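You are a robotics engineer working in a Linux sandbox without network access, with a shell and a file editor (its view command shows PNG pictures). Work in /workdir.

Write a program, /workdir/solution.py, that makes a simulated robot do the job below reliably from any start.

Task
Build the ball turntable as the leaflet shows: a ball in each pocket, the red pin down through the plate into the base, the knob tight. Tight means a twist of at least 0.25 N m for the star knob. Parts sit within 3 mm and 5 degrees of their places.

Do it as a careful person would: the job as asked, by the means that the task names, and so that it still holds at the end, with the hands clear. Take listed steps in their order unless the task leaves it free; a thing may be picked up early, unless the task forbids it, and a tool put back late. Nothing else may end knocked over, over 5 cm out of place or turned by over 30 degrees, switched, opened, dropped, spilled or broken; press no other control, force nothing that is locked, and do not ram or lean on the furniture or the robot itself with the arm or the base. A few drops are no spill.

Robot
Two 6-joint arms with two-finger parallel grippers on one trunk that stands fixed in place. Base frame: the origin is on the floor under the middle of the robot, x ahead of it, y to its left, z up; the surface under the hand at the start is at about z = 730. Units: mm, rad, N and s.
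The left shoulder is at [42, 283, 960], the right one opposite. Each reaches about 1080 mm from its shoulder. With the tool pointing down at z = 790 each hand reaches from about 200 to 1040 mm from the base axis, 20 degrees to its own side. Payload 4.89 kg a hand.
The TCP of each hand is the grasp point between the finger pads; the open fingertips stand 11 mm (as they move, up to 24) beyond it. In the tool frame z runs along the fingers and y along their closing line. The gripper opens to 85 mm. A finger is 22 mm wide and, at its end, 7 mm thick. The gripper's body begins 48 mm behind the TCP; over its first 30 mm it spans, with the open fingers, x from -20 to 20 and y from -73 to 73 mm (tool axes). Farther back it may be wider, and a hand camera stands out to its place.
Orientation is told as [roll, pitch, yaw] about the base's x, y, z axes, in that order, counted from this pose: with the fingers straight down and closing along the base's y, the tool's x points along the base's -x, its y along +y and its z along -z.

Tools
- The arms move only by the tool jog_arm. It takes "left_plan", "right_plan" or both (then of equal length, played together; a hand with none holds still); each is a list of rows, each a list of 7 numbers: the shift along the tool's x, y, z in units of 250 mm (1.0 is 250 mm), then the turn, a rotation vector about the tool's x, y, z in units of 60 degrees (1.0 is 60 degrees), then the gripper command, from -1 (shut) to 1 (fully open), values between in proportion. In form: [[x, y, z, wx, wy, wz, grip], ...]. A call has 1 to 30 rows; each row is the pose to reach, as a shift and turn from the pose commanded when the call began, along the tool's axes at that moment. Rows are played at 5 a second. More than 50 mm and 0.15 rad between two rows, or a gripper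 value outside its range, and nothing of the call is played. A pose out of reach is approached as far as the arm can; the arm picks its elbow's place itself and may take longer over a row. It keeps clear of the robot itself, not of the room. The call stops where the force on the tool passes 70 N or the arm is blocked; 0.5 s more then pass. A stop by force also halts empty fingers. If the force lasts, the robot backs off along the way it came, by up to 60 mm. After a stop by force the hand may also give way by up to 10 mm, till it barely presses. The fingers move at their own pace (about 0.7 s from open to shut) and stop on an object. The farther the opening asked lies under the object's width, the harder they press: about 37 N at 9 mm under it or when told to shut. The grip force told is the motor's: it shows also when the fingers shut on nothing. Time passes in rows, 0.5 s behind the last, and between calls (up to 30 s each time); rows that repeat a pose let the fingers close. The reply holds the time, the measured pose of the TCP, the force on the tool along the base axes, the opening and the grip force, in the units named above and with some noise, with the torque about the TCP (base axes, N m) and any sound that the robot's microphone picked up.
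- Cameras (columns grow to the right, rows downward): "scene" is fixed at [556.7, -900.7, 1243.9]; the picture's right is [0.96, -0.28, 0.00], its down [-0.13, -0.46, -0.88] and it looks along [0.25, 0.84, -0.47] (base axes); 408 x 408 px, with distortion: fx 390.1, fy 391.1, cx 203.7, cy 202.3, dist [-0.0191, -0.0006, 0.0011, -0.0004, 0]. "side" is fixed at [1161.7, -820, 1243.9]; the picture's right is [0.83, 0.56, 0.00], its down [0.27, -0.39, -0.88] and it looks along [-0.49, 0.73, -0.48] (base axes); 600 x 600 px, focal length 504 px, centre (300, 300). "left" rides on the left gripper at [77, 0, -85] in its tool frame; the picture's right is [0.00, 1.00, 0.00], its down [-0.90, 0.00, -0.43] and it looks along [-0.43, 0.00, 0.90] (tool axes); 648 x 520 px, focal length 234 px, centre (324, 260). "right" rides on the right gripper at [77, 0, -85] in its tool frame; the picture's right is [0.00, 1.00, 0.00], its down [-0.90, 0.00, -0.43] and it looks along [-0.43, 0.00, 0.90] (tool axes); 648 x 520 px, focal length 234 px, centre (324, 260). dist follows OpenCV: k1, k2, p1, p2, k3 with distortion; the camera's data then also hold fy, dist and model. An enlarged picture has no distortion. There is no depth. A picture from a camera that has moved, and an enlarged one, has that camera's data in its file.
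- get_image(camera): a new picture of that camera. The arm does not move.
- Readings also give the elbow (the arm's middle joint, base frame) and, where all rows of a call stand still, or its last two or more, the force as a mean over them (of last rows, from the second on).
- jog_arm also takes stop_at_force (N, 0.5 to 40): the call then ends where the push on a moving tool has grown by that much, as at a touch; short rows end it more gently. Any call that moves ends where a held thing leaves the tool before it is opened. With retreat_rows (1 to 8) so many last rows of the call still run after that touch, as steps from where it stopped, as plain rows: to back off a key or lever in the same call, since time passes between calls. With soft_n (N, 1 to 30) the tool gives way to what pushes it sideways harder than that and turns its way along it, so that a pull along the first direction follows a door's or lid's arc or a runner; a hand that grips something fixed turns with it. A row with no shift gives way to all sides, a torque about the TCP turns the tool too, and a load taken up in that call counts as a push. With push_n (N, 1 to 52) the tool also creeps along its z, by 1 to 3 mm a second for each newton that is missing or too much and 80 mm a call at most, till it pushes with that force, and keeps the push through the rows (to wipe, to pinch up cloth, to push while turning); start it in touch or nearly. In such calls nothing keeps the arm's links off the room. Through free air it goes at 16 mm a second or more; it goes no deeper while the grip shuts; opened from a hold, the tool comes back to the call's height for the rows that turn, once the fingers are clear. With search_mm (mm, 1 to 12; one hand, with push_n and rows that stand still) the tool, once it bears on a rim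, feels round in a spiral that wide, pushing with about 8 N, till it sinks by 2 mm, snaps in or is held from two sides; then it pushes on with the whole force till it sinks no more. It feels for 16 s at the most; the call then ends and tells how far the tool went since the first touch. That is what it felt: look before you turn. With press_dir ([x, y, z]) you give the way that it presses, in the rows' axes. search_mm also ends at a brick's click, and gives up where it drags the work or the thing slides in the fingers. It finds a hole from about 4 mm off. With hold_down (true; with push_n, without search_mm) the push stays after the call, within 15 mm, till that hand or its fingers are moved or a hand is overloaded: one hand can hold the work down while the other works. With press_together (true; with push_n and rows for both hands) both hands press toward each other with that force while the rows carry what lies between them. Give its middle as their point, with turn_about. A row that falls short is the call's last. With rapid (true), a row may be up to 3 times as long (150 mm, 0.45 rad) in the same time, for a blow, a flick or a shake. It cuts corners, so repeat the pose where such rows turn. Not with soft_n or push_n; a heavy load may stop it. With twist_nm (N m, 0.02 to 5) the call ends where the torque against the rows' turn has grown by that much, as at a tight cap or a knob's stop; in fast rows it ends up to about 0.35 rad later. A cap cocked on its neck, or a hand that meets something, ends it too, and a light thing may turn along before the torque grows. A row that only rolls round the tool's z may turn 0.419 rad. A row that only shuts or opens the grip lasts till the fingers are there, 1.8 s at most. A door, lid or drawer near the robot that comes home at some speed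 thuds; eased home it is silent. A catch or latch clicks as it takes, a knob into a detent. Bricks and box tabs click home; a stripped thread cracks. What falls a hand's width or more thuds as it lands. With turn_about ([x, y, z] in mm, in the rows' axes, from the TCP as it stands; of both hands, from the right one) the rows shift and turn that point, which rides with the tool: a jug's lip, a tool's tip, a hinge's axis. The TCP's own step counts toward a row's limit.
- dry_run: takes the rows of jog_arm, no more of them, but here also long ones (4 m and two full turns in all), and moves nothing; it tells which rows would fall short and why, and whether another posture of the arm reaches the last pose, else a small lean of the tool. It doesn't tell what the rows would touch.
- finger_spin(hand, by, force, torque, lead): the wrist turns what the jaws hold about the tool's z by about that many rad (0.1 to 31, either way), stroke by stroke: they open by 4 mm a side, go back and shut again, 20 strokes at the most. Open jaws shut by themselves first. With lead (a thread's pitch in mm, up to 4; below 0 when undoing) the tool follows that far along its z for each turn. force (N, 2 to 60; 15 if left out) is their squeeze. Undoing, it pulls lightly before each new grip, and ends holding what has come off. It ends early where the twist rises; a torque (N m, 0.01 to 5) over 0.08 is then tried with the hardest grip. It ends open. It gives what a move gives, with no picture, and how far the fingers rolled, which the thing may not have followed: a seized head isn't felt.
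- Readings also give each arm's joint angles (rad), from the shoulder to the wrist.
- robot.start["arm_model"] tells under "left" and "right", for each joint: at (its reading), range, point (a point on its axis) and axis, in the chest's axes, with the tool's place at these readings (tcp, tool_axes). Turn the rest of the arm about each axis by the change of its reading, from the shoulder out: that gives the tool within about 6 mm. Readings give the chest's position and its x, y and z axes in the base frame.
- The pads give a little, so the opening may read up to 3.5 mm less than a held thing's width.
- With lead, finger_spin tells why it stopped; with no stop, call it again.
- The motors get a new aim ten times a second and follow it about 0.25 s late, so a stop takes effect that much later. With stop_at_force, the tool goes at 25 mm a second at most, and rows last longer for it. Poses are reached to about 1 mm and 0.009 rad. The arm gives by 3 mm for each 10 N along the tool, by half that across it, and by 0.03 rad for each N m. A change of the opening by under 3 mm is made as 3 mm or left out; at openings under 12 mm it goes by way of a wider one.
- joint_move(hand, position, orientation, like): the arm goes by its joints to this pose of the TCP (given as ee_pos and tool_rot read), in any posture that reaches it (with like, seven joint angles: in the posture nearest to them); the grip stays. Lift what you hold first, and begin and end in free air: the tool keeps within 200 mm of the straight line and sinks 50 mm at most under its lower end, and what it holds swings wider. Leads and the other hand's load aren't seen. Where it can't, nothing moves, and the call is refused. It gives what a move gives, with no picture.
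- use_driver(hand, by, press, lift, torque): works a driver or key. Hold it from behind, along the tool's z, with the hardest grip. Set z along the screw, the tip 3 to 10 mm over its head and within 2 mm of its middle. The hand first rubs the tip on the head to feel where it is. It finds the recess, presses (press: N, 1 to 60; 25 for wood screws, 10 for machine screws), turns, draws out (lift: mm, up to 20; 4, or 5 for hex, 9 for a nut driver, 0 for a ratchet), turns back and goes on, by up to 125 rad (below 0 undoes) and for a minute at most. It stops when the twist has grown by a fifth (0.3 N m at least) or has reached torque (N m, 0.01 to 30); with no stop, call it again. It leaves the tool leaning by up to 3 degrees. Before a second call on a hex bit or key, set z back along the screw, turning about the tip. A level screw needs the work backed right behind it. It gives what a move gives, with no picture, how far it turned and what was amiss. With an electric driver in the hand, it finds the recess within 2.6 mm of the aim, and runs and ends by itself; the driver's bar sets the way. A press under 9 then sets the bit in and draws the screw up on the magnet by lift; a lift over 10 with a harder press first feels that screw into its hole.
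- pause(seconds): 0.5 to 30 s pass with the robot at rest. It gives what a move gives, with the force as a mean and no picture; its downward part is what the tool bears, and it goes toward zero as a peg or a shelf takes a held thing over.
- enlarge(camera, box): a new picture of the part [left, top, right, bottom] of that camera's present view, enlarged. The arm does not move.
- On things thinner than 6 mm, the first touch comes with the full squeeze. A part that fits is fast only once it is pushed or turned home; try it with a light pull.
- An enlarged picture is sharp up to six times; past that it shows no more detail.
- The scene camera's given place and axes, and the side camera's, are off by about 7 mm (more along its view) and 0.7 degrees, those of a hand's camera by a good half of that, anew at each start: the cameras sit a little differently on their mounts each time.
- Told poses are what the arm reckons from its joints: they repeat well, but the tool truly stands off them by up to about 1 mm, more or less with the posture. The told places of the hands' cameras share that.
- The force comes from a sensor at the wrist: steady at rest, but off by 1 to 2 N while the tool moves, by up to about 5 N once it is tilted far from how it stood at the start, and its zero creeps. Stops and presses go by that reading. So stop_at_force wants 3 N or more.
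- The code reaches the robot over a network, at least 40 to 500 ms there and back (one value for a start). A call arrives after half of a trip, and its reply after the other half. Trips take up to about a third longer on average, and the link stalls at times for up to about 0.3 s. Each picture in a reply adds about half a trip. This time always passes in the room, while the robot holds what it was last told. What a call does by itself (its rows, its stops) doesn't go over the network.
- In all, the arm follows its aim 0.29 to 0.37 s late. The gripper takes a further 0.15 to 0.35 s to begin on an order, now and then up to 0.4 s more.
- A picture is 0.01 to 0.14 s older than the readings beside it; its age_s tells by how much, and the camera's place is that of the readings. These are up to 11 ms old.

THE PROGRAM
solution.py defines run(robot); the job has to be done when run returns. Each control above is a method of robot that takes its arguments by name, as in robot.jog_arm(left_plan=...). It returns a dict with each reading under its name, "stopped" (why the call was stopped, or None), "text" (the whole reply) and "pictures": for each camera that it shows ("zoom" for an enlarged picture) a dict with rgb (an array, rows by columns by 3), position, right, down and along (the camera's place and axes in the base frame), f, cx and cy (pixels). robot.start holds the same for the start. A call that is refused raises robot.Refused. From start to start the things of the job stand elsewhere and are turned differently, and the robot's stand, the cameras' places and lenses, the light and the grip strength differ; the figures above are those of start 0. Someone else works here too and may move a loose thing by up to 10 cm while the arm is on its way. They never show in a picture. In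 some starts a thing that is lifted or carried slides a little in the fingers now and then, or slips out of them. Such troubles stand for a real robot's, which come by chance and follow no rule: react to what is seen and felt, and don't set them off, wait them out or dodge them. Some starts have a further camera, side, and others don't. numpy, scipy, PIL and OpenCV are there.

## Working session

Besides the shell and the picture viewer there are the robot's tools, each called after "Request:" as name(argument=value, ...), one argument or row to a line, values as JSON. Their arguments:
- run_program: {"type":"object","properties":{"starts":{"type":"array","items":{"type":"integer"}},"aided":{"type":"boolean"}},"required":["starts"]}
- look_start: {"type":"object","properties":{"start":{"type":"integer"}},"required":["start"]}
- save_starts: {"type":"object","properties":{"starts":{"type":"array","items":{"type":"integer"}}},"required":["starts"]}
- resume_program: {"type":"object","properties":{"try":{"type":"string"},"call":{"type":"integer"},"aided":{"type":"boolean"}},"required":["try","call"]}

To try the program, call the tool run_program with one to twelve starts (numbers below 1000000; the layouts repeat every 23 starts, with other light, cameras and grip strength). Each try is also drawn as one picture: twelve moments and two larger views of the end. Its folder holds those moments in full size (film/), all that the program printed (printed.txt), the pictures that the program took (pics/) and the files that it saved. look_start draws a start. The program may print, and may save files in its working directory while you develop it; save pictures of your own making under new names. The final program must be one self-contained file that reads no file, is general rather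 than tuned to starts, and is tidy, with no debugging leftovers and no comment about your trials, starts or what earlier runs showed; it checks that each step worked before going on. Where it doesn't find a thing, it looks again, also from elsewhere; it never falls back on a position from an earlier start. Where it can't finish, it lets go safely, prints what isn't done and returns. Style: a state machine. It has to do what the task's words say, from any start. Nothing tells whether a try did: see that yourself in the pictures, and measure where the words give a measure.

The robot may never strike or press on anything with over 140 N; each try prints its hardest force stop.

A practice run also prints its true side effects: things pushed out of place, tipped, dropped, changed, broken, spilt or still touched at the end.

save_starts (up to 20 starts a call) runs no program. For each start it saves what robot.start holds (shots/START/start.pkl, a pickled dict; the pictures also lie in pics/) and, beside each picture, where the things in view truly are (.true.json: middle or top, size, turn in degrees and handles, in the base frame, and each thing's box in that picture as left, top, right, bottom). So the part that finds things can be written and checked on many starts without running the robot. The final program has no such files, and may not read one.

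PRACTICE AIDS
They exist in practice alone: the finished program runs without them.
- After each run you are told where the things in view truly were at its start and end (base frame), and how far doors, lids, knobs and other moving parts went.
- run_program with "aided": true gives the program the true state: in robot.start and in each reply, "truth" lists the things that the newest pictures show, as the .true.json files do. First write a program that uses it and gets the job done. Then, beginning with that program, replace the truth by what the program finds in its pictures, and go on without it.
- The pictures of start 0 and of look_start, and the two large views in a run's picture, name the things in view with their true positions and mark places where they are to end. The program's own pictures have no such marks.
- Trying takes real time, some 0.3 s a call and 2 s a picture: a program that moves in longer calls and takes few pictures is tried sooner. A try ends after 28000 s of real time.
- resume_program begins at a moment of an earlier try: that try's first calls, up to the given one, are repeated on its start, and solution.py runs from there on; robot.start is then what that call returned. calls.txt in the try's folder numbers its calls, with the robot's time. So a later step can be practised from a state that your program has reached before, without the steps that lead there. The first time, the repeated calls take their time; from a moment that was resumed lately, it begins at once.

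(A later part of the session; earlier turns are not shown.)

Request:
run_program(
  starts=[46,47,48,49,50,51,52,53,54,55,56,57],
  aided=true,
)

```text
start 46: the program ran to its end; ended at 666 s after 356 calls; force stops 0; side effects: none; picture: runs/013_start46/film.png
truly, at the start (base frame, mm): ball cage middle [707.0, 87.0, 739.0], turned 8.0 degrees; steel ball middle [599.0, -295.0, 740.0], turned -1.0 degrees; steel ball middle [706.0, -27.0, 740.0], turned 142.0 degrees; steel ball middle [781.0, -413.0, 740.0], turned -150.0 degrees; steel ball middle [632.0, -116.0, 740.0], turned 65.0 degrees; steel ball middle [660.0, -158.0, 740.0], turned -80.0 degrees; steel ball middle [763.0, -458.0, 740.0], turned 72.0 degrees; steel ball middle [929.0, -398.0, 740.0], turned -89.0 degrees; steel ball middle [845.0, -378.0, 740.0], turned -158.0 degrees; turntable plate middle [879.0, 107.0, 742.0], turned 79.0 degrees; thrust washer middle [978.0, -214.0, 748.0], turned 19.0 degrees; index pin middle [947.0, -331.0, 759.0], turned 84.0 degrees; star knob middle [997.0, -59.0, 743.0], turned -117.0 degrees; ball holder middle [770.0, -268.0, 735.0], turned -90.0 degrees
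truly, at the end (base frame, mm): ball cage middle [850.0, -93.0, 759.0], turned -82.0 degrees; steel ball middle [809.0, -98.0, 759.0], turned -17.0 degrees; steel ball middle [855.0, -134.0, 759.0], turned 59.0 degrees; steel ball middle [875.0, -60.0, 759.0], turned 66.0 degrees; steel ball middle [845.0, -52.0, 759.0], turned -22.0 degrees; steel ball middle [891.0, -88.0, 759.0], turned -139.0 degrees; steel ball middle [883.0, -118.0, 759.0], turned 19.0 degrees; steel ball middle [824.0, -125.0, 759.0], turned 145.0 degrees; steel ball middle [818.0, -68.0, 759.0], turned 83.0 degrees; turntable plate middle [850.0, -93.0, 781.0], turned -92.0 degrees; thrust washer middle [978.0, -214.0, 748.0], turned 19.0 degrees; index pin middle [785.0, -90.0, 770.0], turned 103.0 degrees; star knob middle [997.0, -59.0, 743.0], turned -117.0 degrees; ball holder middle [770.0, -268.0, 735.0], turned -90.0 degrees

start 47: the program ran to its end; ended at 776 s after 293 calls; force stops 0; side effects: none; picture: runs/013_start47/film.png
truly, at the start (base frame, mm): ball cage middle [661.0, 116.0, 739.0], turned 24.0 degrees; steel ball middle [744.0, -374.0, 740.0], turned 76.0 degrees; steel ball middle [622.0, -262.0, 740.0], turned -10.0 degrees; steel ball middle [734.0, -70.0, 740.0], turned -67.0 degrees; steel ball middle [918.0, -404.0, 740.0], turned -156.0 degrees; steel ball middle [991.0, -89.0, 740.0], turned 154.0 degrees; steel ball middle [696.0, -372.0, 740.0], turned 85.0 degrees; steel ball middle [837.0, -389.0, 740.0], turned 37.0 degrees; steel ball middle [855.0, -434.0, 740.0], turned -118.0 degrees; turntable plate middle [903.0, 109.0, 742.0], turned -12.0 degrees; thrust washer middle [958.0, -209.0, 748.0], turned -2.0 degrees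; index pin middle [742.0, -423.0, 759.0], turned 15.0 degrees; star knob middle [666.0, -24.0, 743.0], turned -80.0 degrees; ball holder middle [771.0, -261.0, 735.0], turned -93.0 degrees; turntable base middle [850.0, -92.0, 768.0], turned -90.0 degrees
truly, at the end (base frame, mm): ball cage middle [850.0, -93.0, 759.0], turned -29.0 degrees; steel ball middle [811.0, -104.0, 759.0], turned -38.0 degrees; steel ball middle [869.0, -56.0, 759.0], turned 116.0 degrees; steel ball middle [886.0, -113.0, 759.0], turned 39.0 degrees; steel ball middle [861.0, -132.0, 759.0], turned 40.0 degrees; steel ball middle [814.0, -73.0, 759.0], turned -174.0 degrees; steel ball middle [830.0, -129.0, 759.0], turned 17.0 degrees; steel ball middle [838.0, -53.0, 759.0], turned -64.0 degrees; steel ball middle [889.0, -81.0, 759.0], turned 171.0 degrees; turntable plate middle [849.0, -93.0, 781.0], turned -90.0 degrees; thrust washer middle [849.0, -93.0, 795.0], turned -50.0 degrees; index pin middle [784.0, -93.0, 769.0], turned 40.0 degrees; star knob middle [850.0, -93.0, 810.0], turned -171.0 degrees; ball holder middle [771.0, -261.0, 735.0], turned -93.0 degrees

start 48: the program ran to its end; ended at 757 s after 294 calls; force stops 0; side effects: none; picture: runs/013_start48/film.png
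truly, at the start (base frame, mm): ball cage middle [682.0, 279.0, 739.0], turned 71.0 degrees; steel ball middle [995.0, -235.0, 740.0], turned 37.0 degrees; steel ball middle [704.0, 61.0, 740.0], turned 174.0 degrees; steel ball middle [636.0, 126.0, 740.0], turned -114.0 degrees; steel ball middle [741.0, 20.0, 740.0], turned -127.0 degrees; steel ball middle [1012.0, -36.0, 740.0], turned 123.0 degrees; steel ball middle [793.0, -277.0, 740.0], turned -41.0 degrees; steel ball middle [1002.0, 4.0, 740.0], turned 113.0 degrees; steel ball middle [1009.0, -161.0, 740.0], turned -33.0 degrees; turntable plate middle [919.0, 241.0, 742.0], turned -102.0 degrees; thrust washer middle [920.0, -102.0, 748.0], turned -5.0 degrees; index pin middle [703.0, -210.0, 759.0], turned 39.0 degrees; star knob middle [669.0, -11.0, 743.0], turned -59.0 degrees; ball holder middle [770.0, -117.0, 735.0], turned -90.0 degrees; turntable base middle [850.0, 58.0, 768.0], turned -90.0 degrees; pin block middle [918.0, -132.0, 745.0], turned -95.0 degrees
truly, at the end (base frame, mm): ball cage middle [850.0, 58.0, 759.0], turned 64.0 degrees; steel ball middle [837.0, 96.0, 759.0], turned 113.0 degrees; steel ball middle [868.0, 95.0, 759.0], turned -143.0 degrees; steel ball middle [814.0, 75.0, 759.0], turned -75.0 degrees; steel ball middle [864.0, 19.0, 759.0], turned -130.0 degrees; steel ball middle [888.0, 40.0, 759.0], turned 125.0 degrees; steel ball middle [889.0, 71.0, 759.0], turned 13.0 degrees; steel ball middle [832.0, 20.0, 759.0], turned 145.0 degrees; steel ball middle [812.0, 44.0, 759.0], turned 46.0 degrees; turntable plate middle [850.0, 57.0, 781.0], turned -90.0 degrees; thrust washer middle [850.0, 58.0, 795.0], turned -30.0 degrees; index pin middle [785.0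, 57.0, 769.0], turned 63.0 degrees; star knob middle [850.0, 58.0, 810.0], turned -144.0 degrees

start 49: the program ran to its end; ended at 810 s after 400 calls; force stops 0; side effects: none; picture: runs/013_start49/film.png
truly, at the start (base frame, mm): ball cage middle [651.0, 128.0, 739.0], turned -169.0 degrees; steel ball middle [672.0, -113.0, 740.0], turned 62.0 degrees; steel ball middle [758.0, -324.0, 740.0], turned -127.0 degrees; steel ball middle [648.0, -26.0, 740.0], turned 53.0 degrees; steel ball middle [624.0, -108.0, 740.0], turned -46.0 degrees; steel ball middle [936.0, -336.0, 740.0], turned -55.0 degrees; steel ball middle [972.0, -20.0, 740.0], turned -45.0 degrees; steel ball middle [638.0, -202.0, 740.0], turned 23.0 degrees; steel ball middle [853.0, -399.0, 740.0], turned -17.0 degrees; turntable plate middle [853.0, 141.0, 742.0], turned -175.0 degrees; thrust washer middle [907.0, -191.0, 748.0], turned 5.0 degrees; index pin middle [969.0, -124.0, 759.0], turned 62.0 degrees; star knob middle [716.0, -51.0, 743.0], turned 126.0 degrees; ball holder middle [770.0, -218.0, 735.0], turned -90.0 degrees
truly, at the end (base frame, mm): ball cage middle [850.0, -43.0, 759.0], turned -133.0 degrees; steel ball middle [820.0, -15.0, 759.0], turned 147.0 degrees; steel ball middle [822.0, -72.0, 759.0], turned 81.0 degrees; steel ball middle [852.0, -84.0, 759.0], turned 90.0 degrees; steel ball middle [891.0, -41.0, 759.0], turned 10.0 degrees; steel ball middle [880.0, -71.0, 759.0], turned -39.0 degrees; steel ball middle [809.0, -44.0, 759.0], turned -23.0 degrees; steel ball middle [878.0, -13.0, 759.0], turned 9.0 degrees; steel ball middle [848.0, -2.0, 759.0], turned 99.0 degrees; turntable plate middle [850.0, -42.0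, 781.0], turned -90.0 degrees; thrust washer middle [850.0, -42.0, 795.0], turned -34.0 degrees; index pin middle [785.0, -43.0, 770.0], turned 54.0 degrees; star knob middle [716.0, -51.0, 743.0], turned 126.0 degrees; ball holder middle [770.0, -218.0, 735.0], turned -90.0 degrees

start 50: the program ran to its end; ended at 951 s after 361 calls; force stops 0; side effects: none; picture: runs/013_start50/film.png
truly, at the start (base frame, mm): ball cage middle [663.0, 51.0, 739.0], turned 65.0 degrees; steel ball middle [657.0, -91.0, 740.0], turned 60.0 degrees; steel ball middle [829.0, -378.0, 740.0], turned -4.0 degrees; steel ball middle [976.0, -169.0, 740.0], turned 20.0 degrees; steel ball middle [974.0, -309.0, 740.0], turned 174.0 degrees; steel ball middle [745.0, -125.0, 740.0], turned -92.0 degrees; steel ball middle [706.0, -385.0, 740.0], turned -143.0 degrees; steel ball middle [665.0, -131.0, 740.0], turned -9.0 degrees; steel ball middle [1014.0, -370.0, 740.0], turned 114.0 degrees; turntable plate middle [863.0, 106.0, 742.0], turned 110.0 degrees; thrust washer middle [922.0, -268.0, 748.0], turned -9.0 degrees; index pin middle [988.0, -59.0, 759.0], turned 143.0 degrees; star knob middle [899.0, -410.0, 743.0], turned 139.0 degrees; ball holder middle [770.0, -268.0, 735.0], turned -90.0 degrees
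truly, at the end (base frame, mm): ball cage middle [850.0, -93.0, 759.0], turned 134.0 degrees; steel ball middle [852.0, -52.0, 759.0], turned 102.0 degrees; steel ball middle [881.0, -65.0, 759.0], turned 64.0 degrees; steel ball middle [891.0, -93.0, 759.0], turned 147.0 degrees; steel ball middle [879.0, -122.0, 759.0], turned -115.0 degrees; steel ball middle [849.0, -134.0, 759.0], turned -11.0 degrees; steel ball middle [822.0, -63.0, 759.0], turned -31.0 degrees; steel ball middle [809.0, -92.0, 759.0], turned 108.0 degrees; steel ball middle [821.0, -121.0, 759.0], turned 134.0 degrees; turntable plate middle [850.0, -93.0, 781.0], turned -90.0 degrees; thrust washer middle [850.0, -93.0, 795.0], turned -32.0 degrees; index pin middle [785.0, -93.0, 769.0], turned 135.0 degrees; star knob middle [850.0, -92.0, 810.0], turned 65.0 degrees; ball holder middle [770.0, -268.0, 735.0], turned -90.0 degrees

start 51: the program ran to its end; ended at 822 s after 314 calls; force stops 0; side effects: none; picture: runs/013_start51/film.png
truly, at the start (base frame, mm): ball cage middle [663.0, 19.0, 739.0], turned 112.0 degrees; steel ball middle [828.0, -419.0, 740.0], turned -171.0 degrees; steel ball middle [689.0, -413.0, 740.0], turned 33.0 degrees; steel ball middle [684.0, -102.0, 740.0], turned 123.0 degrees; steel ball middle [682.0, -152.0, 740.0], turned -154.0 degrees; steel ball middle [701.0, -352.0, 740.0], turned 55.0 degrees; steel ball middle [797.0, -367.0, 740.0], turned -150.0 degrees; steel ball middle [995.0, -342.0, 740.0], turned -76.0 degrees; steel ball middle [630.0, -358.0, 740.0], turned -130.0 degrees; turntable plate middle [895.0, 98.0, 742.0], turned -65.0 degrees; thrust washer middle [918.0, -223.0, 748.0], turned 8.0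 degrees; index pin middle [964.0, -143.0, 759.0], turned 166.0 degrees; star knob middle [596.0, -249.0, 743.0], turned 53.0 degrees; ball holder middle [770.0, -268.0, 735.0], turned -90.0 degrees
truly, at the end (base frame, mm): ball cage middle [850.0, -93.0, 759.0], turned 93.0 degrees; steel ball middle [878.0, -62.0, 759.0], turned -129.0 degrees; steel ball middle [881.0, -121.0, 759.0], turned 32.0 degrees; steel ball middle [891.0, -90.0, 759.0], turned 120.0 degrees; steel ball middle [809.0, -95.0, 759.0], turned -158.0 degrees; steel ball middle [852.0, -133.0, 759.0], turned 76.0 degrees; steel ball middle [823.0, -124.0, 759.0], turned -78.0 degrees; steel ball middle [848.0, -51.0, 759.0], turned -20.0 degrees; steel ball middle [819.0, -65.0, 759.0], turned 167.0 degrees; turntable plate middle [850.0, -93.0, 781.0], turned -90.0 degrees; thrust washer middle [850.0, -93.0, 795.0], turned -38.0 degrees; index pin middle [785.0, -93.0, 769.0], turned -159.0 degrees; star knob middle [850.0, -93.0, 810.0], turned -24.0 degrees; ball holder middle [770.0, -268.0, 735.0], turned -90.0 degrees

start 52: the program ran to its end; ended at 861 s after 381 calls; force stops 0; side effects: none; picture: runs/013_start52/film.png
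truly, at the start (base frame, mm): ball cage middle [714.0, 151.0, 739.0], turned -177.0 degrees; steel ball middle [980.0, -154.0, 740.0], turned -20.0 degrees; steel ball middle [732.0, 42.0, 740.0], turned 119.0 degrees; steel ball middle [629.0, -199.0, 740.0], turned 30.0 degrees; steel ball middle [976.0, -35.0, 740.0], turned -176.0 degrees; steel ball middle [904.0, -351.0, 740.0], turned -151.0 degrees; steel ball middle [928.0, -149.0, 740.0], turned -107.0 degrees; steel ball middle [1002.0, -361.0, 740.0], turned 155.0 degrees; steel ball middle [1041.0, -253.0, 740.0], turned -149.0 degrees; turntable plate middle [900.0, 167.0, 742.0], turned 19.0 degrees; thrust washer middle [910.0, -220.0, 748.0], turned 8.0 degrees; index pin middle [778.0, -325.0, 759.0], turned 103.0 degrees; star knob middle [644.0, 24.0, 743.0], turned -16.0 degrees; ball holder middle [770.0, -218.0, 735.0], turned -90.0 degrees; pin block middle [914.0, -249.0, 745.0], turned -82.0 degrees; turntable base middle [850.0, -42.0, 768.0], turned -90.0 degrees
truly, at the end (base frame, mm): ball cage middle [851.0, -42.0, 759.0], turned 125.0 degrees; steel ball middle [884.0, -19.0, 759.0], turned 116.0 degrees; steel ball middle [827.0, -9.0, 759.0], turned 180.0 degrees; steel ball middle [874.0, -77.0, 759.0], turned -105.0 degrees; steel ball middle [843.0, -83.0, 759.0], turned 51.0 degrees; steel ball middle [858.0, -2.0, 759.0], turned -113.0 degrees; steel ball middle [817.0, -66.0, 759.0], turned -162.0 degrees; steel ball middle [890.0, -50.0, 759.0], turned -160.0 degrees; steel ball middle [811.0, -35.0, 759.0], turned -152.0 degrees; turntable plate middle [850.0, -42.0, 781.0], turned -90.0 degrees; thrust washer middle [850.0, -42.0, 795.0], turned -41.0 degrees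; index pin middle [785.0, -43.0, 770.0], turned 131.0 degrees; star knob middle [644.0, 24.0, 743.0], turned -16.0 degrees; ball holder middle [770.0, -218.0, 735.0], turned -90.0 degrees

start 53: the program ran to its end; ended at 821 s after 322 calls; force stops 0; side effects: none; picture: runs/013_start53/film.png
truly, at the start (base frame, mm): ball cage middle [680.0, 213.0, 739.0], turned 83.0 degrees; steel ball middle [986.0, 93.0, 740.0], turned 121.0 degrees; steel ball middle [915.0, -86.0, 740.0], turned 31.0 degrees; steel ball middle [628.0, 7.0, 740.0], turned -137.0 degrees; steel ball middle [644.0, -47.0, 740.0], turned 65.0 degrees; steel ball middle [987.0, -161.0, 740.0], turned -46.0 degrees; steel ball middle [911.0, -134.0, 740.0], turned 3.0 degrees; steel ball middle [835.0, -209.0, 740.0], turned -43.0 degrees; steel ball middle [979.0, -225.0, 740.0], turned 173.0 degrees; turntable plate middle [905.0, 255.0, 742.0], turned -74.0 degrees; thrust washer middle [964.0, -18.0, 748.0], turned 0.0 degrees; index pin middle [709.0, -2.0, 759.0], turned -41.0 degrees; star knob middle [689.0, 94.0, 743.0], turned -68.0 degrees; ball holder middle [770.0, -117.0, 735.0], turned -90.0 degrees; turntable base middle [850.0, 58.0, 768.0], turned -90.0 degrees
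truly, at the end (base frame, mm): ball cage middle [850.0, 57.0, 759.0], turned 73.0 degrees; steel ball middle [886.0, 76.0, 759.0], turned 116.0 degrees; steel ball middle [838.0, 18.0, 759.0], turned -45.0 degrees; steel ball middle [831.0, 93.0, 759.0], turned -127.0 degrees; steel ball middle [814.0, 38.0, 759.0], turned 72.0 degrees; steel ball middle [811.0, 69.0, 759.0], turned -116.0 degrees; steel ball middle [869.0, 21.0, 759.0], turned -33.0 degrees; steel ball middle [862.0, 97.0, 759.0], turned 1.0 degrees; steel ball middle [890.0, 45.0, 759.0], turned -180.0 degrees; turntable plate middle [850.0, 57.0, 781.0], turned -91.0 degrees; thrust washer middle [850.0, 58.0, 795.0], turned -66.0 degrees; index pin middle [785.0, 58.0, 769.0], turned -45.0 degrees; star knob middle [850.0, 57.0, 810.0], turned -142.0 degrees

start 54: the program ran to its end; ended at 828 s after 372 calls; force stops 0; side effects: none; picture: runs/013_start54/film.png
truly, at the start (base frame, mm): ball cage middle [697.0, 151.0, 739.0], turned 88.0 degrees; steel ball middle [857.0, -262.0, 740.0], turned 140.0 degrees; steel ball middle [667.0, -257.0, 740.0], turned 63.0 degrees; steel ball middle [892.0, -204.0, 740.0], turned 59.0 degrees; steel ball middle [688.0, 34.0, 740.0], turned 53.0 degrees; steel ball middle [987.0, -135.0, 740.0], turned 107.0 degrees; steel ball middle [664.0, -13.0, 740.0], turned -86.0 degrees; steel ball middle [747.0, -23.0, 740.0], turned 17.0 degrees; steel ball middle [978.0, -56.0, 740.0], turned 2.0 degrees; turntable plate middle [880.0, 253.0, 742.0], turned -64.0 degrees; thrust washer middle [911.0, -88.0, 748.0], turned 14.0 degrees; index pin middle [896.0, -277.0, 759.0], turned 16.0 degrees; star knob middle [607.0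, 12.0, 743.0], turned -118.0 degrees; ball holder middle [770.0, -117.0, 735.0], turned -90.0 degrees; turntable base middle [850.0, 58.0, 768.0], turned -90.0 degrees; pin block middle [918.0, -117.0, 745.0], turned -76.0 degrees
truly, at the end (base frame, mm): ball cage middle [850.0, 58.0, 759.0], turned 80.0 degrees; steel ball middle [891.0, 49.0, 759.0], turned 167.0 degrees; steel ball middle [859.0, 98.0, 759.0], turned 155.0 degrees; steel ball middle [810.0, 65.0, 759.0], turned 107.0 degrees; steel ball middle [827.0, 92.0, 759.0], turned 56.0 degrees; steel ball middle [874.0, 24.0, 759.0], turned 77.0 degrees; steel ball middle [884.0, 80.0, 759.0], turned -72.0 degrees; steel ball middle [817.0, 35.0, 759.0], turned 31.0 degrees; steel ball middle [843.0, 18.0, 759.0], turned -69.0 degrees; turntable plate middle [850.0, 58.0, 781.0], turned -90.0 degrees; thrust washer middle [850.0, 58.0, 795.0], turned 85.0 degrees; index pin middle [785.0, 57.0, 770.0], turned 37.0 degrees; star knob middle [607.0, 12.0, 743.0], turned -118.0 degrees

start 55: the program ran to its end; ended at 788 s after 401 calls; force stops 0; side effects: none; picture: runs/013_start55/film.png
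truly, at the start (base frame, mm): ball cage middle [674.0, 182.0, 739.0], turned 5.0 degrees; steel ball middle [727.0, 14.0, 740.0], turned -7.0 degrees; steel ball middle [748.0, -311.0, 740.0], turned 15.0 degrees; steel ball middle [659.0, -15.0, 740.0], turned 148.0 degrees; steel ball middle [636.0, -305.0, 740.0], turned -68.0 degrees; steel ball middle [623.0, -198.0, 740.0], turned 46.0 degrees; steel ball middle [911.0, -145.0, 740.0], turned 127.0 degrees; steel ball middle [836.0, -324.0, 740.0], turned 120.0 degrees; steel ball middle [811.0, -277.0, 740.0], turned -133.0 degrees; turntable plate middle [851.0, 146.0, 742.0], turned -16.0 degrees; thrust washer middle [933.0, -210.0, 748.0], turned -1.0 degrees; index pin middle [778.0, -353.0, 759.0], turned 88.0 degrees; star knob middle [711.0, 76.0, 743.0], turned 6.0 degrees; ball holder middle [770.0, -218.0, 735.0], turned -90.0 degrees
truly, at the end (base frame, mm): ball cage middle [850.0, -42.0, 759.0], turned -44.0 degrees; steel ball middle [821.0, -13.0, 759.0], turned -39.0 degrees; steel ball middle [851.0, -1.0, 759.0], turned 71.0 degrees; steel ball middle [822.0, -71.0, 759.0], turned -56.0 degrees; steel ball middle [810.0, -42.0, 759.0], turned 150.0 degrees; steel ball middle [880.0, -13.0, 759.0], turned 60.0 degrees; steel ball middle [851.0, -83.0, 759.0], turned 105.0 degrees; steel ball middle [891.0, -41.0, 759.0], turned -113.0 degrees; steel ball middle [880.0, -70.0, 759.0], turned -27.0 degrees; turntable plate middle [850.0, -43.0, 781.0], turned -90.0 degrees; thrust washer middle [850.0, -43.0, 795.0], turned -40.0 degrees; index pin middle [785.0, -42.0, 770.0], turned 110.0 degrees; star knob middle [711.0, 76.0, 743.0], turned 6.0 degrees; ball holder middle [770.0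, -218.0, 735.0], turned -90.0 degrees

start 56: the program ran to its end; ended at 813 s after 306 calls; force stops 0; side effects: none; picture: runs/013_start56/film.png
truly, at the start (base frame, mm): ball cage middle [711.0, 165.0, 739.0], turned 16.0 degrees; steel ball middle [718.0, -133.0, 740.0], turned -11.0 degrees; steel ball middle [755.0, -432.0, 740.0], turned -109.0 degrees; steel ball middle [699.0, -365.0, 740.0], turned 162.0 degrees; steel ball middle [767.0, -376.0, 740.0], turned 157.0 degrees; steel ball middle [710.0, -32.0, 740.0], turned -176.0 degrees; steel ball middle [860.0, -367.0, 740.0], turned 10.0 degrees; steel ball middle [746.0, 21.0, 740.0], turned -133.0 degrees; steel ball middle [947.0, -380.0, 740.0], turned -169.0 degrees; turntable plate middle [904.0, 107.0, 742.0], turned 53.0 degrees; thrust washer middle [939.0, -229.0, 748.0], turned 23.0 degrees; index pin middle [694.0, -178.0, 759.0], turned -131.0 degrees; star knob middle [647.0, -75.0, 743.0], turned 128.0 degrees; ball holder middle [770.0, -268.0, 735.0], turned -90.0 degrees; pin block middle [951.0, -256.0, 745.0], turned -67.0 degrees; turntable base middle [850.0, -92.0, 768.0], turned -90.0 degrees
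truly, at the end (base frame, mm): ball cage middle [850.0, -93.0, 759.0], turned -72.0 degrees; steel ball middle [890.0, -81.0, 759.0], turned -59.0 degrees; steel ball middle [887.0, -111.0, 759.0], turned 142.0 degrees; steel ball middle [812.0, -106.0, 759.0], turned -144.0 degrees; steel ball middle [832.0, -129.0, 759.0], turned 108.0 degrees; steel ball middle [837.0, -54.0, 759.0], turned 93.0 degrees; steel ball middle [814.0, -75.0, 759.0], turned -18.0 degrees; steel ball middle [863.0, -132.0, 759.0], turned 95.0 degrees; steel ball middle [869.0, -56.0, 759.0], turned -129.0 degrees; turntable plate middle [850.0, -93.0, 781.0], turned -91.0 degrees; thrust washer middle [850.0, -93.0, 795.0], turned 71.0 degrees; index pin middle [785.0, -93.0, 769.0], turned -118.0 degrees; star knob middle [850.0, -93.0, 810.0], turned 36.0 degrees; ball holder middle [770.0, -268.0, 735.0], turned -90.0 degrees

start 57: the program ran to its end; ended at 815 s after 309 calls; force stops 0; side effects: none; picture: runs/013_start57/film.png
truly, at the start (base frame, mm): ball cage middle [771.0, 269.0, 739.0], turned 16.0 degrees; steel ball middle [683.0, 94.0, 740.0], turned -179.0 degrees; steel ball middle [660.0, 159.0, 740.0], turned -160.0 degrees; steel ball middle [734.0, 49.0, 740.0], turned -179.0 degrees; steel ball middle [835.0, -300.0, 740.0], turned 141.0 degrees; steel ball middle [635.0, 11.0, 740.0], turned 74.0 degrees; steel ball middle [787.0, -210.0, 740.0], turned -159.0 degrees; steel ball middle [898.0, -124.0, 740.0], turned -91.0 degrees; steel ball middle [992.0, -116.0, 740.0], turned -86.0 degrees; turntable plate middle [937.0, 266.0, 742.0], turned -86.0 degrees; thrust washer middle [928.0, -81.0, 748.0], turned 0.0 degrees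; index pin middle [754.0, -51.0, 759.0], turned 75.0 degrees; star knob middle [704.0, -245.0, 743.0], turned 60.0 degrees; ball holder middle [770.0, -117.0, 735.0], turned -90.0 degrees; turntable base middle [850.0, 58.0, 768.0], turned -90.0 degrees
truly, at the end (base frame, mm): ball cage middle [850.0, 58.0, 759.0], turned 9.0 degrees; steel ball middle [857.0, 17.0, 759.0], turned 159.0 degrees; steel ball middle [817.0, 81.0, 759.0], turned -162.0 degrees; steel ball middle [874.0, 91.0, 759.0], turned -151.0 degrees; steel ball middle [890.0, 65.0, 759.0], turned 177.0 degrees; steel ball middle [827.0, 24.0, 759.0], turned 100.0 degrees; steel ball middle [844.0, 98.0, 759.0], turned -82.0 degrees; steel ball middle [810.0, 51.0, 759.0], turned 5.0 degrees; steel ball middle [883.0, 33.0, 759.0], turned -106.0 degrees; turntable plate middle [850.0, 57.0, 781.0], turned -91.0 degrees; thrust washer middle [850.0, 57.0, 795.0], turned -22.0 degrees; index pin middle [785.0, 58.0, 769.0], turned 45.0 degrees; star knob middle [850.0, 58.0, 810.0], turned 6.0 degrees
```

```bash
cd /workdir
for s in 46 47 48 49 50 51 52 53 54 55 56 57; do echo "== $s"; grep -E '^# (PRINT|SLID|MOVED)' runs/013_start$s/log.txt | grep -v 'MOVED steel ball \[8[0-9][0-9].0, [-0-9.]*, 759' | grep -v 'MOVED ball cage \[8[45]' | cut -c1-170 | uniq -c | head -16; done
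```

```text
== 46
      1 # MOVED steel ball [892.0, -97.0, 760.0] 133.0 3 last 
      1 # MOVED steel ball [809.0, -87.0, 760.0] 61.0 5 last 
      1 # MOVED steel ball [856.0, -52.0, 760.0] -55.0 2 last 
      1 # MOVED steel ball [845.0, -134.0, 760.0] 41.0 2 last 
      1 # MOVED steel ball [818.0, -117.0, 760.0] 172.0 16 last 
      1 # MOVED steel ball [876.0, -125.0, 760.0] -139.0 45 last 
      1 # MOVED steel ball [824.0, -60.0, 760.0] 146.0 7 last 
      1 # MOVED steel ball [883.0, -67.0, 760.0] 104.0 33 last 
      4 # PRINT take: no washer in sight
      1 # PRINT take: the washer is not where it was
      1 # PRINT take: no washer in sight
      1 # PRINT Not done: fit the washer, fit the knob, tighten, straighten pin
== 47
      1 # MOVED steel ball [892.0, -89.0, 760.0] -71.0 0 last 
      1 # MOVED steel ball [810.0, -97.0, 760.0] 145.0 16 last 
      1 # MOVED steel ball [847.0, -52.0, 760.0] 34.0 2 last 
      1 # SLID ball [-0.6  0.  17.9] -> [-0.2 -0.4 16.1] [854.0, -134.0, 834.0] tilt 0
      1 # MOVED steel ball [854.0, -134.0, 760.0] 143.0 1 last 
      1 # MOVED steel ball [824.0, -123.0, 760.0] 104.0 18 last 
      1 # MOVED steel ball [819.0, -66.0, 760.0] -38.0 18 last 
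      1 # MOVED steel ball [882.0, -119.0, 760.0] -154.0 15 last 
      1 # MOVED steel ball [877.0, -62.0, 760.0] -83.0 30 last 
      1 # MOVED thrust washer [850.0, -93.0, 795.0] -51.0 0 last [849. -93. 798.]
      1 # MOVED star knob [850.0, -93.0, 813.0] -60.0 0 last [850. -93. 818.]
      1 # PRINT pin off [-0.6  0.3 -0.5] 0.67
      1 # PRINT The turntable is built.
== 48
      1 # MOVED steel ball [819.0, 84.0, 760.0] -102.0 7 last 
      1 # MOVED steel ball [876.0, 90.0, 760.0] -161.0 2 last 
      1 # MOVED steel ball [855.0, 17.0, 760.0] -145.0 14 last 
      1 # MOVED steel ball [824.0, 25.0, 760.0] 142.0 20 last 
      1 # MOVED steel ball [883.0, 32.0, 760.0] 118.0 21 last 
      1 # MOVED steel ball [810.0, 53.0, 760.0] 34.0 10 last 
      1 # MOVED steel ball [847.0, 98.0, 760.0] 93.0 12 last 
      1 # MOVED steel ball [891.0, 61.0, 760.0] -12.0 16 last 
      1 # MOVED thrust washer [850.0, 58.0, 795.0] -31.0 0 last [849.  57. 800.]
      1 # SLID knob [-0.3  0.5 19.1] -> [-0.  -1.6 18.9] [850.0, 58.0, 831.0] tilt 0
      1 # SLID knob [-0.  -1.6 18.9] -> [ 0.5  1.4 18.5] [850.0, 58.0, 818.0] tilt 0
      1 # SLID knob [ 0.5  1.4 18.5] -> [ 2.  -0.8 19.2] [850.0, 58.0, 817.0] tilt 0
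      1 # MOVED star knob [850.0, 58.0, 813.0] -30.0 0 last [850.  58. 818.]
      1 # PRINT pin off [-0.2  0.1 -0.6] 0.82
      1 # PRINT The turntable is built.
== 49
      1 # MOVED ball cage [680.0, 49.0, 739.0] -169.0 0 last [651. 128. 739.]
      1 # PRINT take: the cage is not where it was
      1 # MOVED steel ball [820.0, -71.0, 760.0] 46.0 0 last 
      1 # MOVED steel ball [877.0, -72.0, 760.0] -70.0 16 last 
      1 # MOVED steel ball [852.0, -2.0, 760.0] 86.0 1 last 
      1 # MOVED steel ball [891.0, -45.0, 760.0] 41.0 0 last 
      1 # MOVED steel ball [810.0, -40.0, 760.0] -47.0 10 last 
      1 # SLID ball [-1.2 -0.  18.2] -> [ 0.1  0.7 19.6] [849.0, -84.0, 831.0] tilt 5
      1 # MOVED steel ball [849.0, -84.0, 760.0] -114.0 34 last 
      1 # MOVED steel ball [880.0, -15.0, 760.0] 17.0 39 last 
      1 # MOVED thrust washer [850.0, -42.0, 795.0] -34.0 0 last [850. -43. 798.]
      1 # PRINT fit_washer: the washer is not on its seat
      5 # PRINT take: no washer in sight
      1 # PRINT Not done: fit the washer, fit the knob, tighten, straighten pin
== 50
      1 # MOVED steel ball [891.0, -88.0, 760.0] 15.0 5 last 
      1 # MOVED steel ball [810.0, -96.0, 760.0] -91.0 0 last 
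      1 # MOVED steel ball [824.0, -125.0, 760.0] 163.0 4 last 
      1 # MOVED steel ball [819.0, -67.0, 760.0] 55.0 14 last 
      1 # MOVED steel ball [883.0, -119.0, 760.0] -16.0 5 last 
      1 # MOVED steel ball [854.0, -133.0, 760.0] 65.0 9 last 
      1 # MOVED steel ball [847.0, -51.0, 760.0] 18.0 5 last 
      1 # MOVED steel ball [877.0, -60.0, 760.0] -111.0 7 last 
      2 # PRINT fit_pin: the pin stops 8 mm short of its place
      1 # PRINT fit_pin: the pin stops 7 mm short of its place
      1 # MOVED index pin [785.0, -95.0, 770.0] 131.0 5 last [786. -92. 770.]
      1 # MOVED star knob [850.0, -92.0, 813.0] 180.0 0 last [850. -93. 818.]
      1 # PRINT pin off [-0.5  4.8  0.1] 0.79
      1 # PRINT pin off [-1.   0.2 -1. ] 0.78
      1 # PRINT The turntable is built.
== 51
      1 # MOVED steel ball [891.0, -85.0, 760.0] 121.0 0 last 
      1 # SLID ball [-0.4  0.6 17.5] -> [-0.7  1.  15.3] [810.0, -99.0, 812.0] tilt 0
      1 # MOVED steel ball [810.0, -99.0, 760.0] -153.0 4 last 
      1 # MOVED steel ball [844.0, -51.0, 760.0] -16.0 10 last 
      1 # MOVED steel ball [857.0, -132.0, 760.0] 61.0 2 last 
      1 # SLID ball [ 0.4  0.1 17.6] -> [ 0.8  0.6 14.6] [816.0, -69.0, 835.0] tilt 4
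      1 # MOVED steel ball [818.0, -68.0, 760.0] -178.0 16 last 
      1 # SLID ball [-0.2  0.8 18. ] -> [-2.   0.2 18.1] [827.0, -125.0, 812.0] tilt 5
      1 # MOVED steel ball [826.0, -126.0, 760.0] -73.0 13 last 
      1 # MOVED steel ball [884.0, -117.0, 760.0] 35.0 6 last 
      1 # SLID ball [-1.4  0.5 17.4] -> [-2.2  0.7 14.5] [874.0, -58.0, 835.0] tilt 3
      1 # MOVED steel ball [875.0, -58.0, 760.0] -126.0 1 last 
      1 # PRINT fit_pin: the pin stops 8 mm short of its place
      1 # MOVED thrust washer [850.0, -92.0, 795.0] -38.0 0 last [849. -93. 798.]
      1 # MOVED star knob [850.0, -93.0, 813.0] 89.0 0 last [850. -92. 818.]
      1 # PRINT pin off [-0.3  1.8 -0.3] 0.67
== 52
      1 # MOVED steel ball [810.0, -37.0, 760.0] 112.0 3 last 
      1 # MOVED steel ball [845.0, -83.0, 760.0] -82.0 1 last 
      1 # MOVED steel ball [891.0, -49.0, 760.0] 38.0 2 last 
      1 # MOVED steel ball [818.0, -66.0, 760.0] 175.0 12 last 
      1 # MOVED steel ball [826.0, -9.0, 760.0] -40.0 9 last 
      1 # MOVED steel ball [883.0, -19.0, 760.0] 177.0 3 last 
      1 # PRINT fit_pin: the pin stops 8 mm short of its place
      1 # MOVED index pin [785.0, -45.0, 770.0] 133.0 4 last [786. -42. 770.]
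      1 # PRINT fit_washer: the washer is not on its seat
      5 # PRINT take: no washer in sight
      1 # PRINT Not done: fit the washer, fit the knob, tighten, straighten pin
== 53
      1 # MOVED steel ball [830.0, 92.0, 760.0] -126.0 0 last 
      1 # MOVED steel ball [815.0, 37.0, 760.0] 75.0 0 last 
      1 # MOVED steel ball [840.0, 18.0, 760.0] -42.0 8 last 
      1 # MOVED steel ball [871.0, 23.0, 760.0] -27.0 8 last 
      1 # MOVED steel ball [811.0, 68.0, 760.0] -112.0 10 last 
      1 # MOVED steel ball [861.0, 98.0, 760.0] 0.0 2 last 
      1 # MOVED steel ball [890.0, 46.0, 760.0] -179.0 8 last 
      1 # MOVED thrust washer [850.0, 58.0, 795.0] -64.0 0 last [849.  58. 802.]
      1 # MOVED star knob [674.0, 30.0, 744.0] -67.0 0 last [689.  94. 743.]
      1 # MOVED star knob [669.0, 8.0, 743.0] -67.0 0 last [674.  30. 744.]
      1 # PRINT take: the knob is not where it was
      1 # SLID knob [-0.2  0.1 19.2] -> [ 1.6 -0.7 18.4] [851.0, 56.0, 831.0] tilt 0
      1 # MOVED star knob [850.0, 57.0, 813.0] -31.0 0 last [850.  57. 817.]
      1 # PRINT pin off [-0.5 -1.2 -0. ] 0.85
      1 # PRINT The turntable is built.
== 54
      1 # MOVED steel ball [823.0, 89.0, 760.0] 60.0 1 last 
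      1 # MOVED steel ball [881.0, 84.0, 760.0] -64.0 0 last 
      1 # MOVED steel ball [819.0, 31.0, 760.0] 32.0 0 last 
      1 # MOVED steel ball [877.0, 26.0, 760.0] 89.0 10 last 
      1 # MOVED steel ball [810.0, 60.0, 760.0] 113.0 14 last 
      1 # SLID ball [-1.1  1.1 18.1] -> [-0.9 -0.8 18.5] [854.0, 98.0, 812.0] tilt 6
      1 # MOVED steel ball [854.0, 99.0, 760.0] 159.0 2 last 
      1 # MOVED steel ball [892.0, 54.0, 760.0] 167.0 12 last 
      1 # PRINT fit_washer: the washer is not on its seat
      5 # PRINT take: no washer in sight
      1 # PRINT Not done: fit the washer, fit the knob, tighten, straighten pin
== 55
      1 # MOVED steel ball [810.0, -31.0, 760.0] -12.0 1 last 
      1 # MOVED steel ball [839.0, -81.0, 760.0] 159.0 0 last 
      1 # MOVED steel ball [871.0, -78.0, 760.0] 101.0 0 last 
      1 # MOVED steel ball [860.0, -2.0, 760.0] 67.0 0 last 
      1 # MOVED steel ball [815.0, -63.0, 760.0] -118.0 16 last 
      1 # MOVED steel ball [830.0, -7.0, 760.0] 138.0 26 last 
      1 # MOVED steel ball [885.0, -21.0, 760.0] 131.0 8 last 
      1 # MOVED turntable plate [783.0, 157.0, 742.0] -15.0 0 last [851. 146. 742.]
      1 # PRINT take: the plate is not where it was
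      1 # MOVED steel ball [851.0, -83.0, 760.0] 105.0 123 last 
      1 # MOVED steel ball [880.0, -70.0, 760.0] -27.0 110 last 
      1 # PRINT fit_washer: the washer is not on its seat
      5 # PRINT take: no washer in sight
      1 # PRINT Not done: fit the washer, fit the knob, tighten, straighten pin
== 56
      1 # MOVED steel ball [890.0, -100.0, 760.0] -138.0 11 last 
      1 # MOVED steel ball [810.0, -84.0, 760.0] 177.0 4 last 
      1 # MOVED steel ball [858.0, -52.0, 760.0] 2.0 1 last 
      1 # MOVED steel ball [844.0, -133.0, 760.0] -159.0 3 last 
      1 # MOVED steel ball [817.0, -114.0, 760.0] -3.0 27 last 
      1 # MOVED steel ball [874.0, -125.0, 760.0] 148.0 49 last 
      1 # MOVED steel ball [827.0, -58.0, 760.0] -59.0 2 last 
      1 # MOVED steel ball [884.0, -70.0, 760.0] -83.0 0 last 
      1 # MOVED steel ball [887.0, -111.0, 760.0] 141.0 90 last 
      1 # MOVED steel ball [812.0, -106.0, 760.0] -142.0 97 last 
      1 # MOVED steel ball [833.0, -129.0, 760.0] 108.0 107 last 
      1 # MOVED steel ball [837.0, -54.0, 760.0] 93.0 94 last 
      1 # MOVED steel ball [814.0, -75.0, 760.0] -19.0 89 last 
      1 # MOVED steel ball [864.0, -132.0, 760.0] 94.0 94 last 
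      1 # SLID knob [-0.3 -0.8 18.8] -> [-1.3  1.  18.7] [850.0, -93.0, 817.0] tilt 0
      1 # MOVED star knob [850.0, -93.0, 813.0] 150.0 0 last [850. -93. 818.]
== 57
      1 # MOVED steel ball [819.0, 84.0, 760.0] -163.0 0 last 
      1 # MOVED steel ball [854.0, 17.0, 760.0] 159.0 0 last 
      1 # MOVED steel ball [876.0, 89.0, 760.0] -153.0 1 last 
      1 # MOVED steel ball [824.0, 26.0, 760.0] 100.0 1 last 
      1 # MOVED steel ball [882.0, 32.0, 760.0] -105.0 10 last 
      1 # MOVED steel ball [810.0, 54.0, 760.0] -3.0 128 last 
      1 # MOVED steel ball [847.0, 99.0, 760.0] -86.0 9 last 
      1 # MOVED steel ball [891.0, 62.0, 760.0] 173.0 13 last 
      1 # MOVED thrust washer [850.0, 58.0, 795.0] -20.0 0 last [850.  57. 800.]
      1 # MOVED star knob [850.0, 58.0, 813.0] 120.0 0 last [850.  58. 818.]
      1 # PRINT pin off [ 0.1 -0.2 -0.1] 0.83
      1 # PRINT The turntable is built.
```

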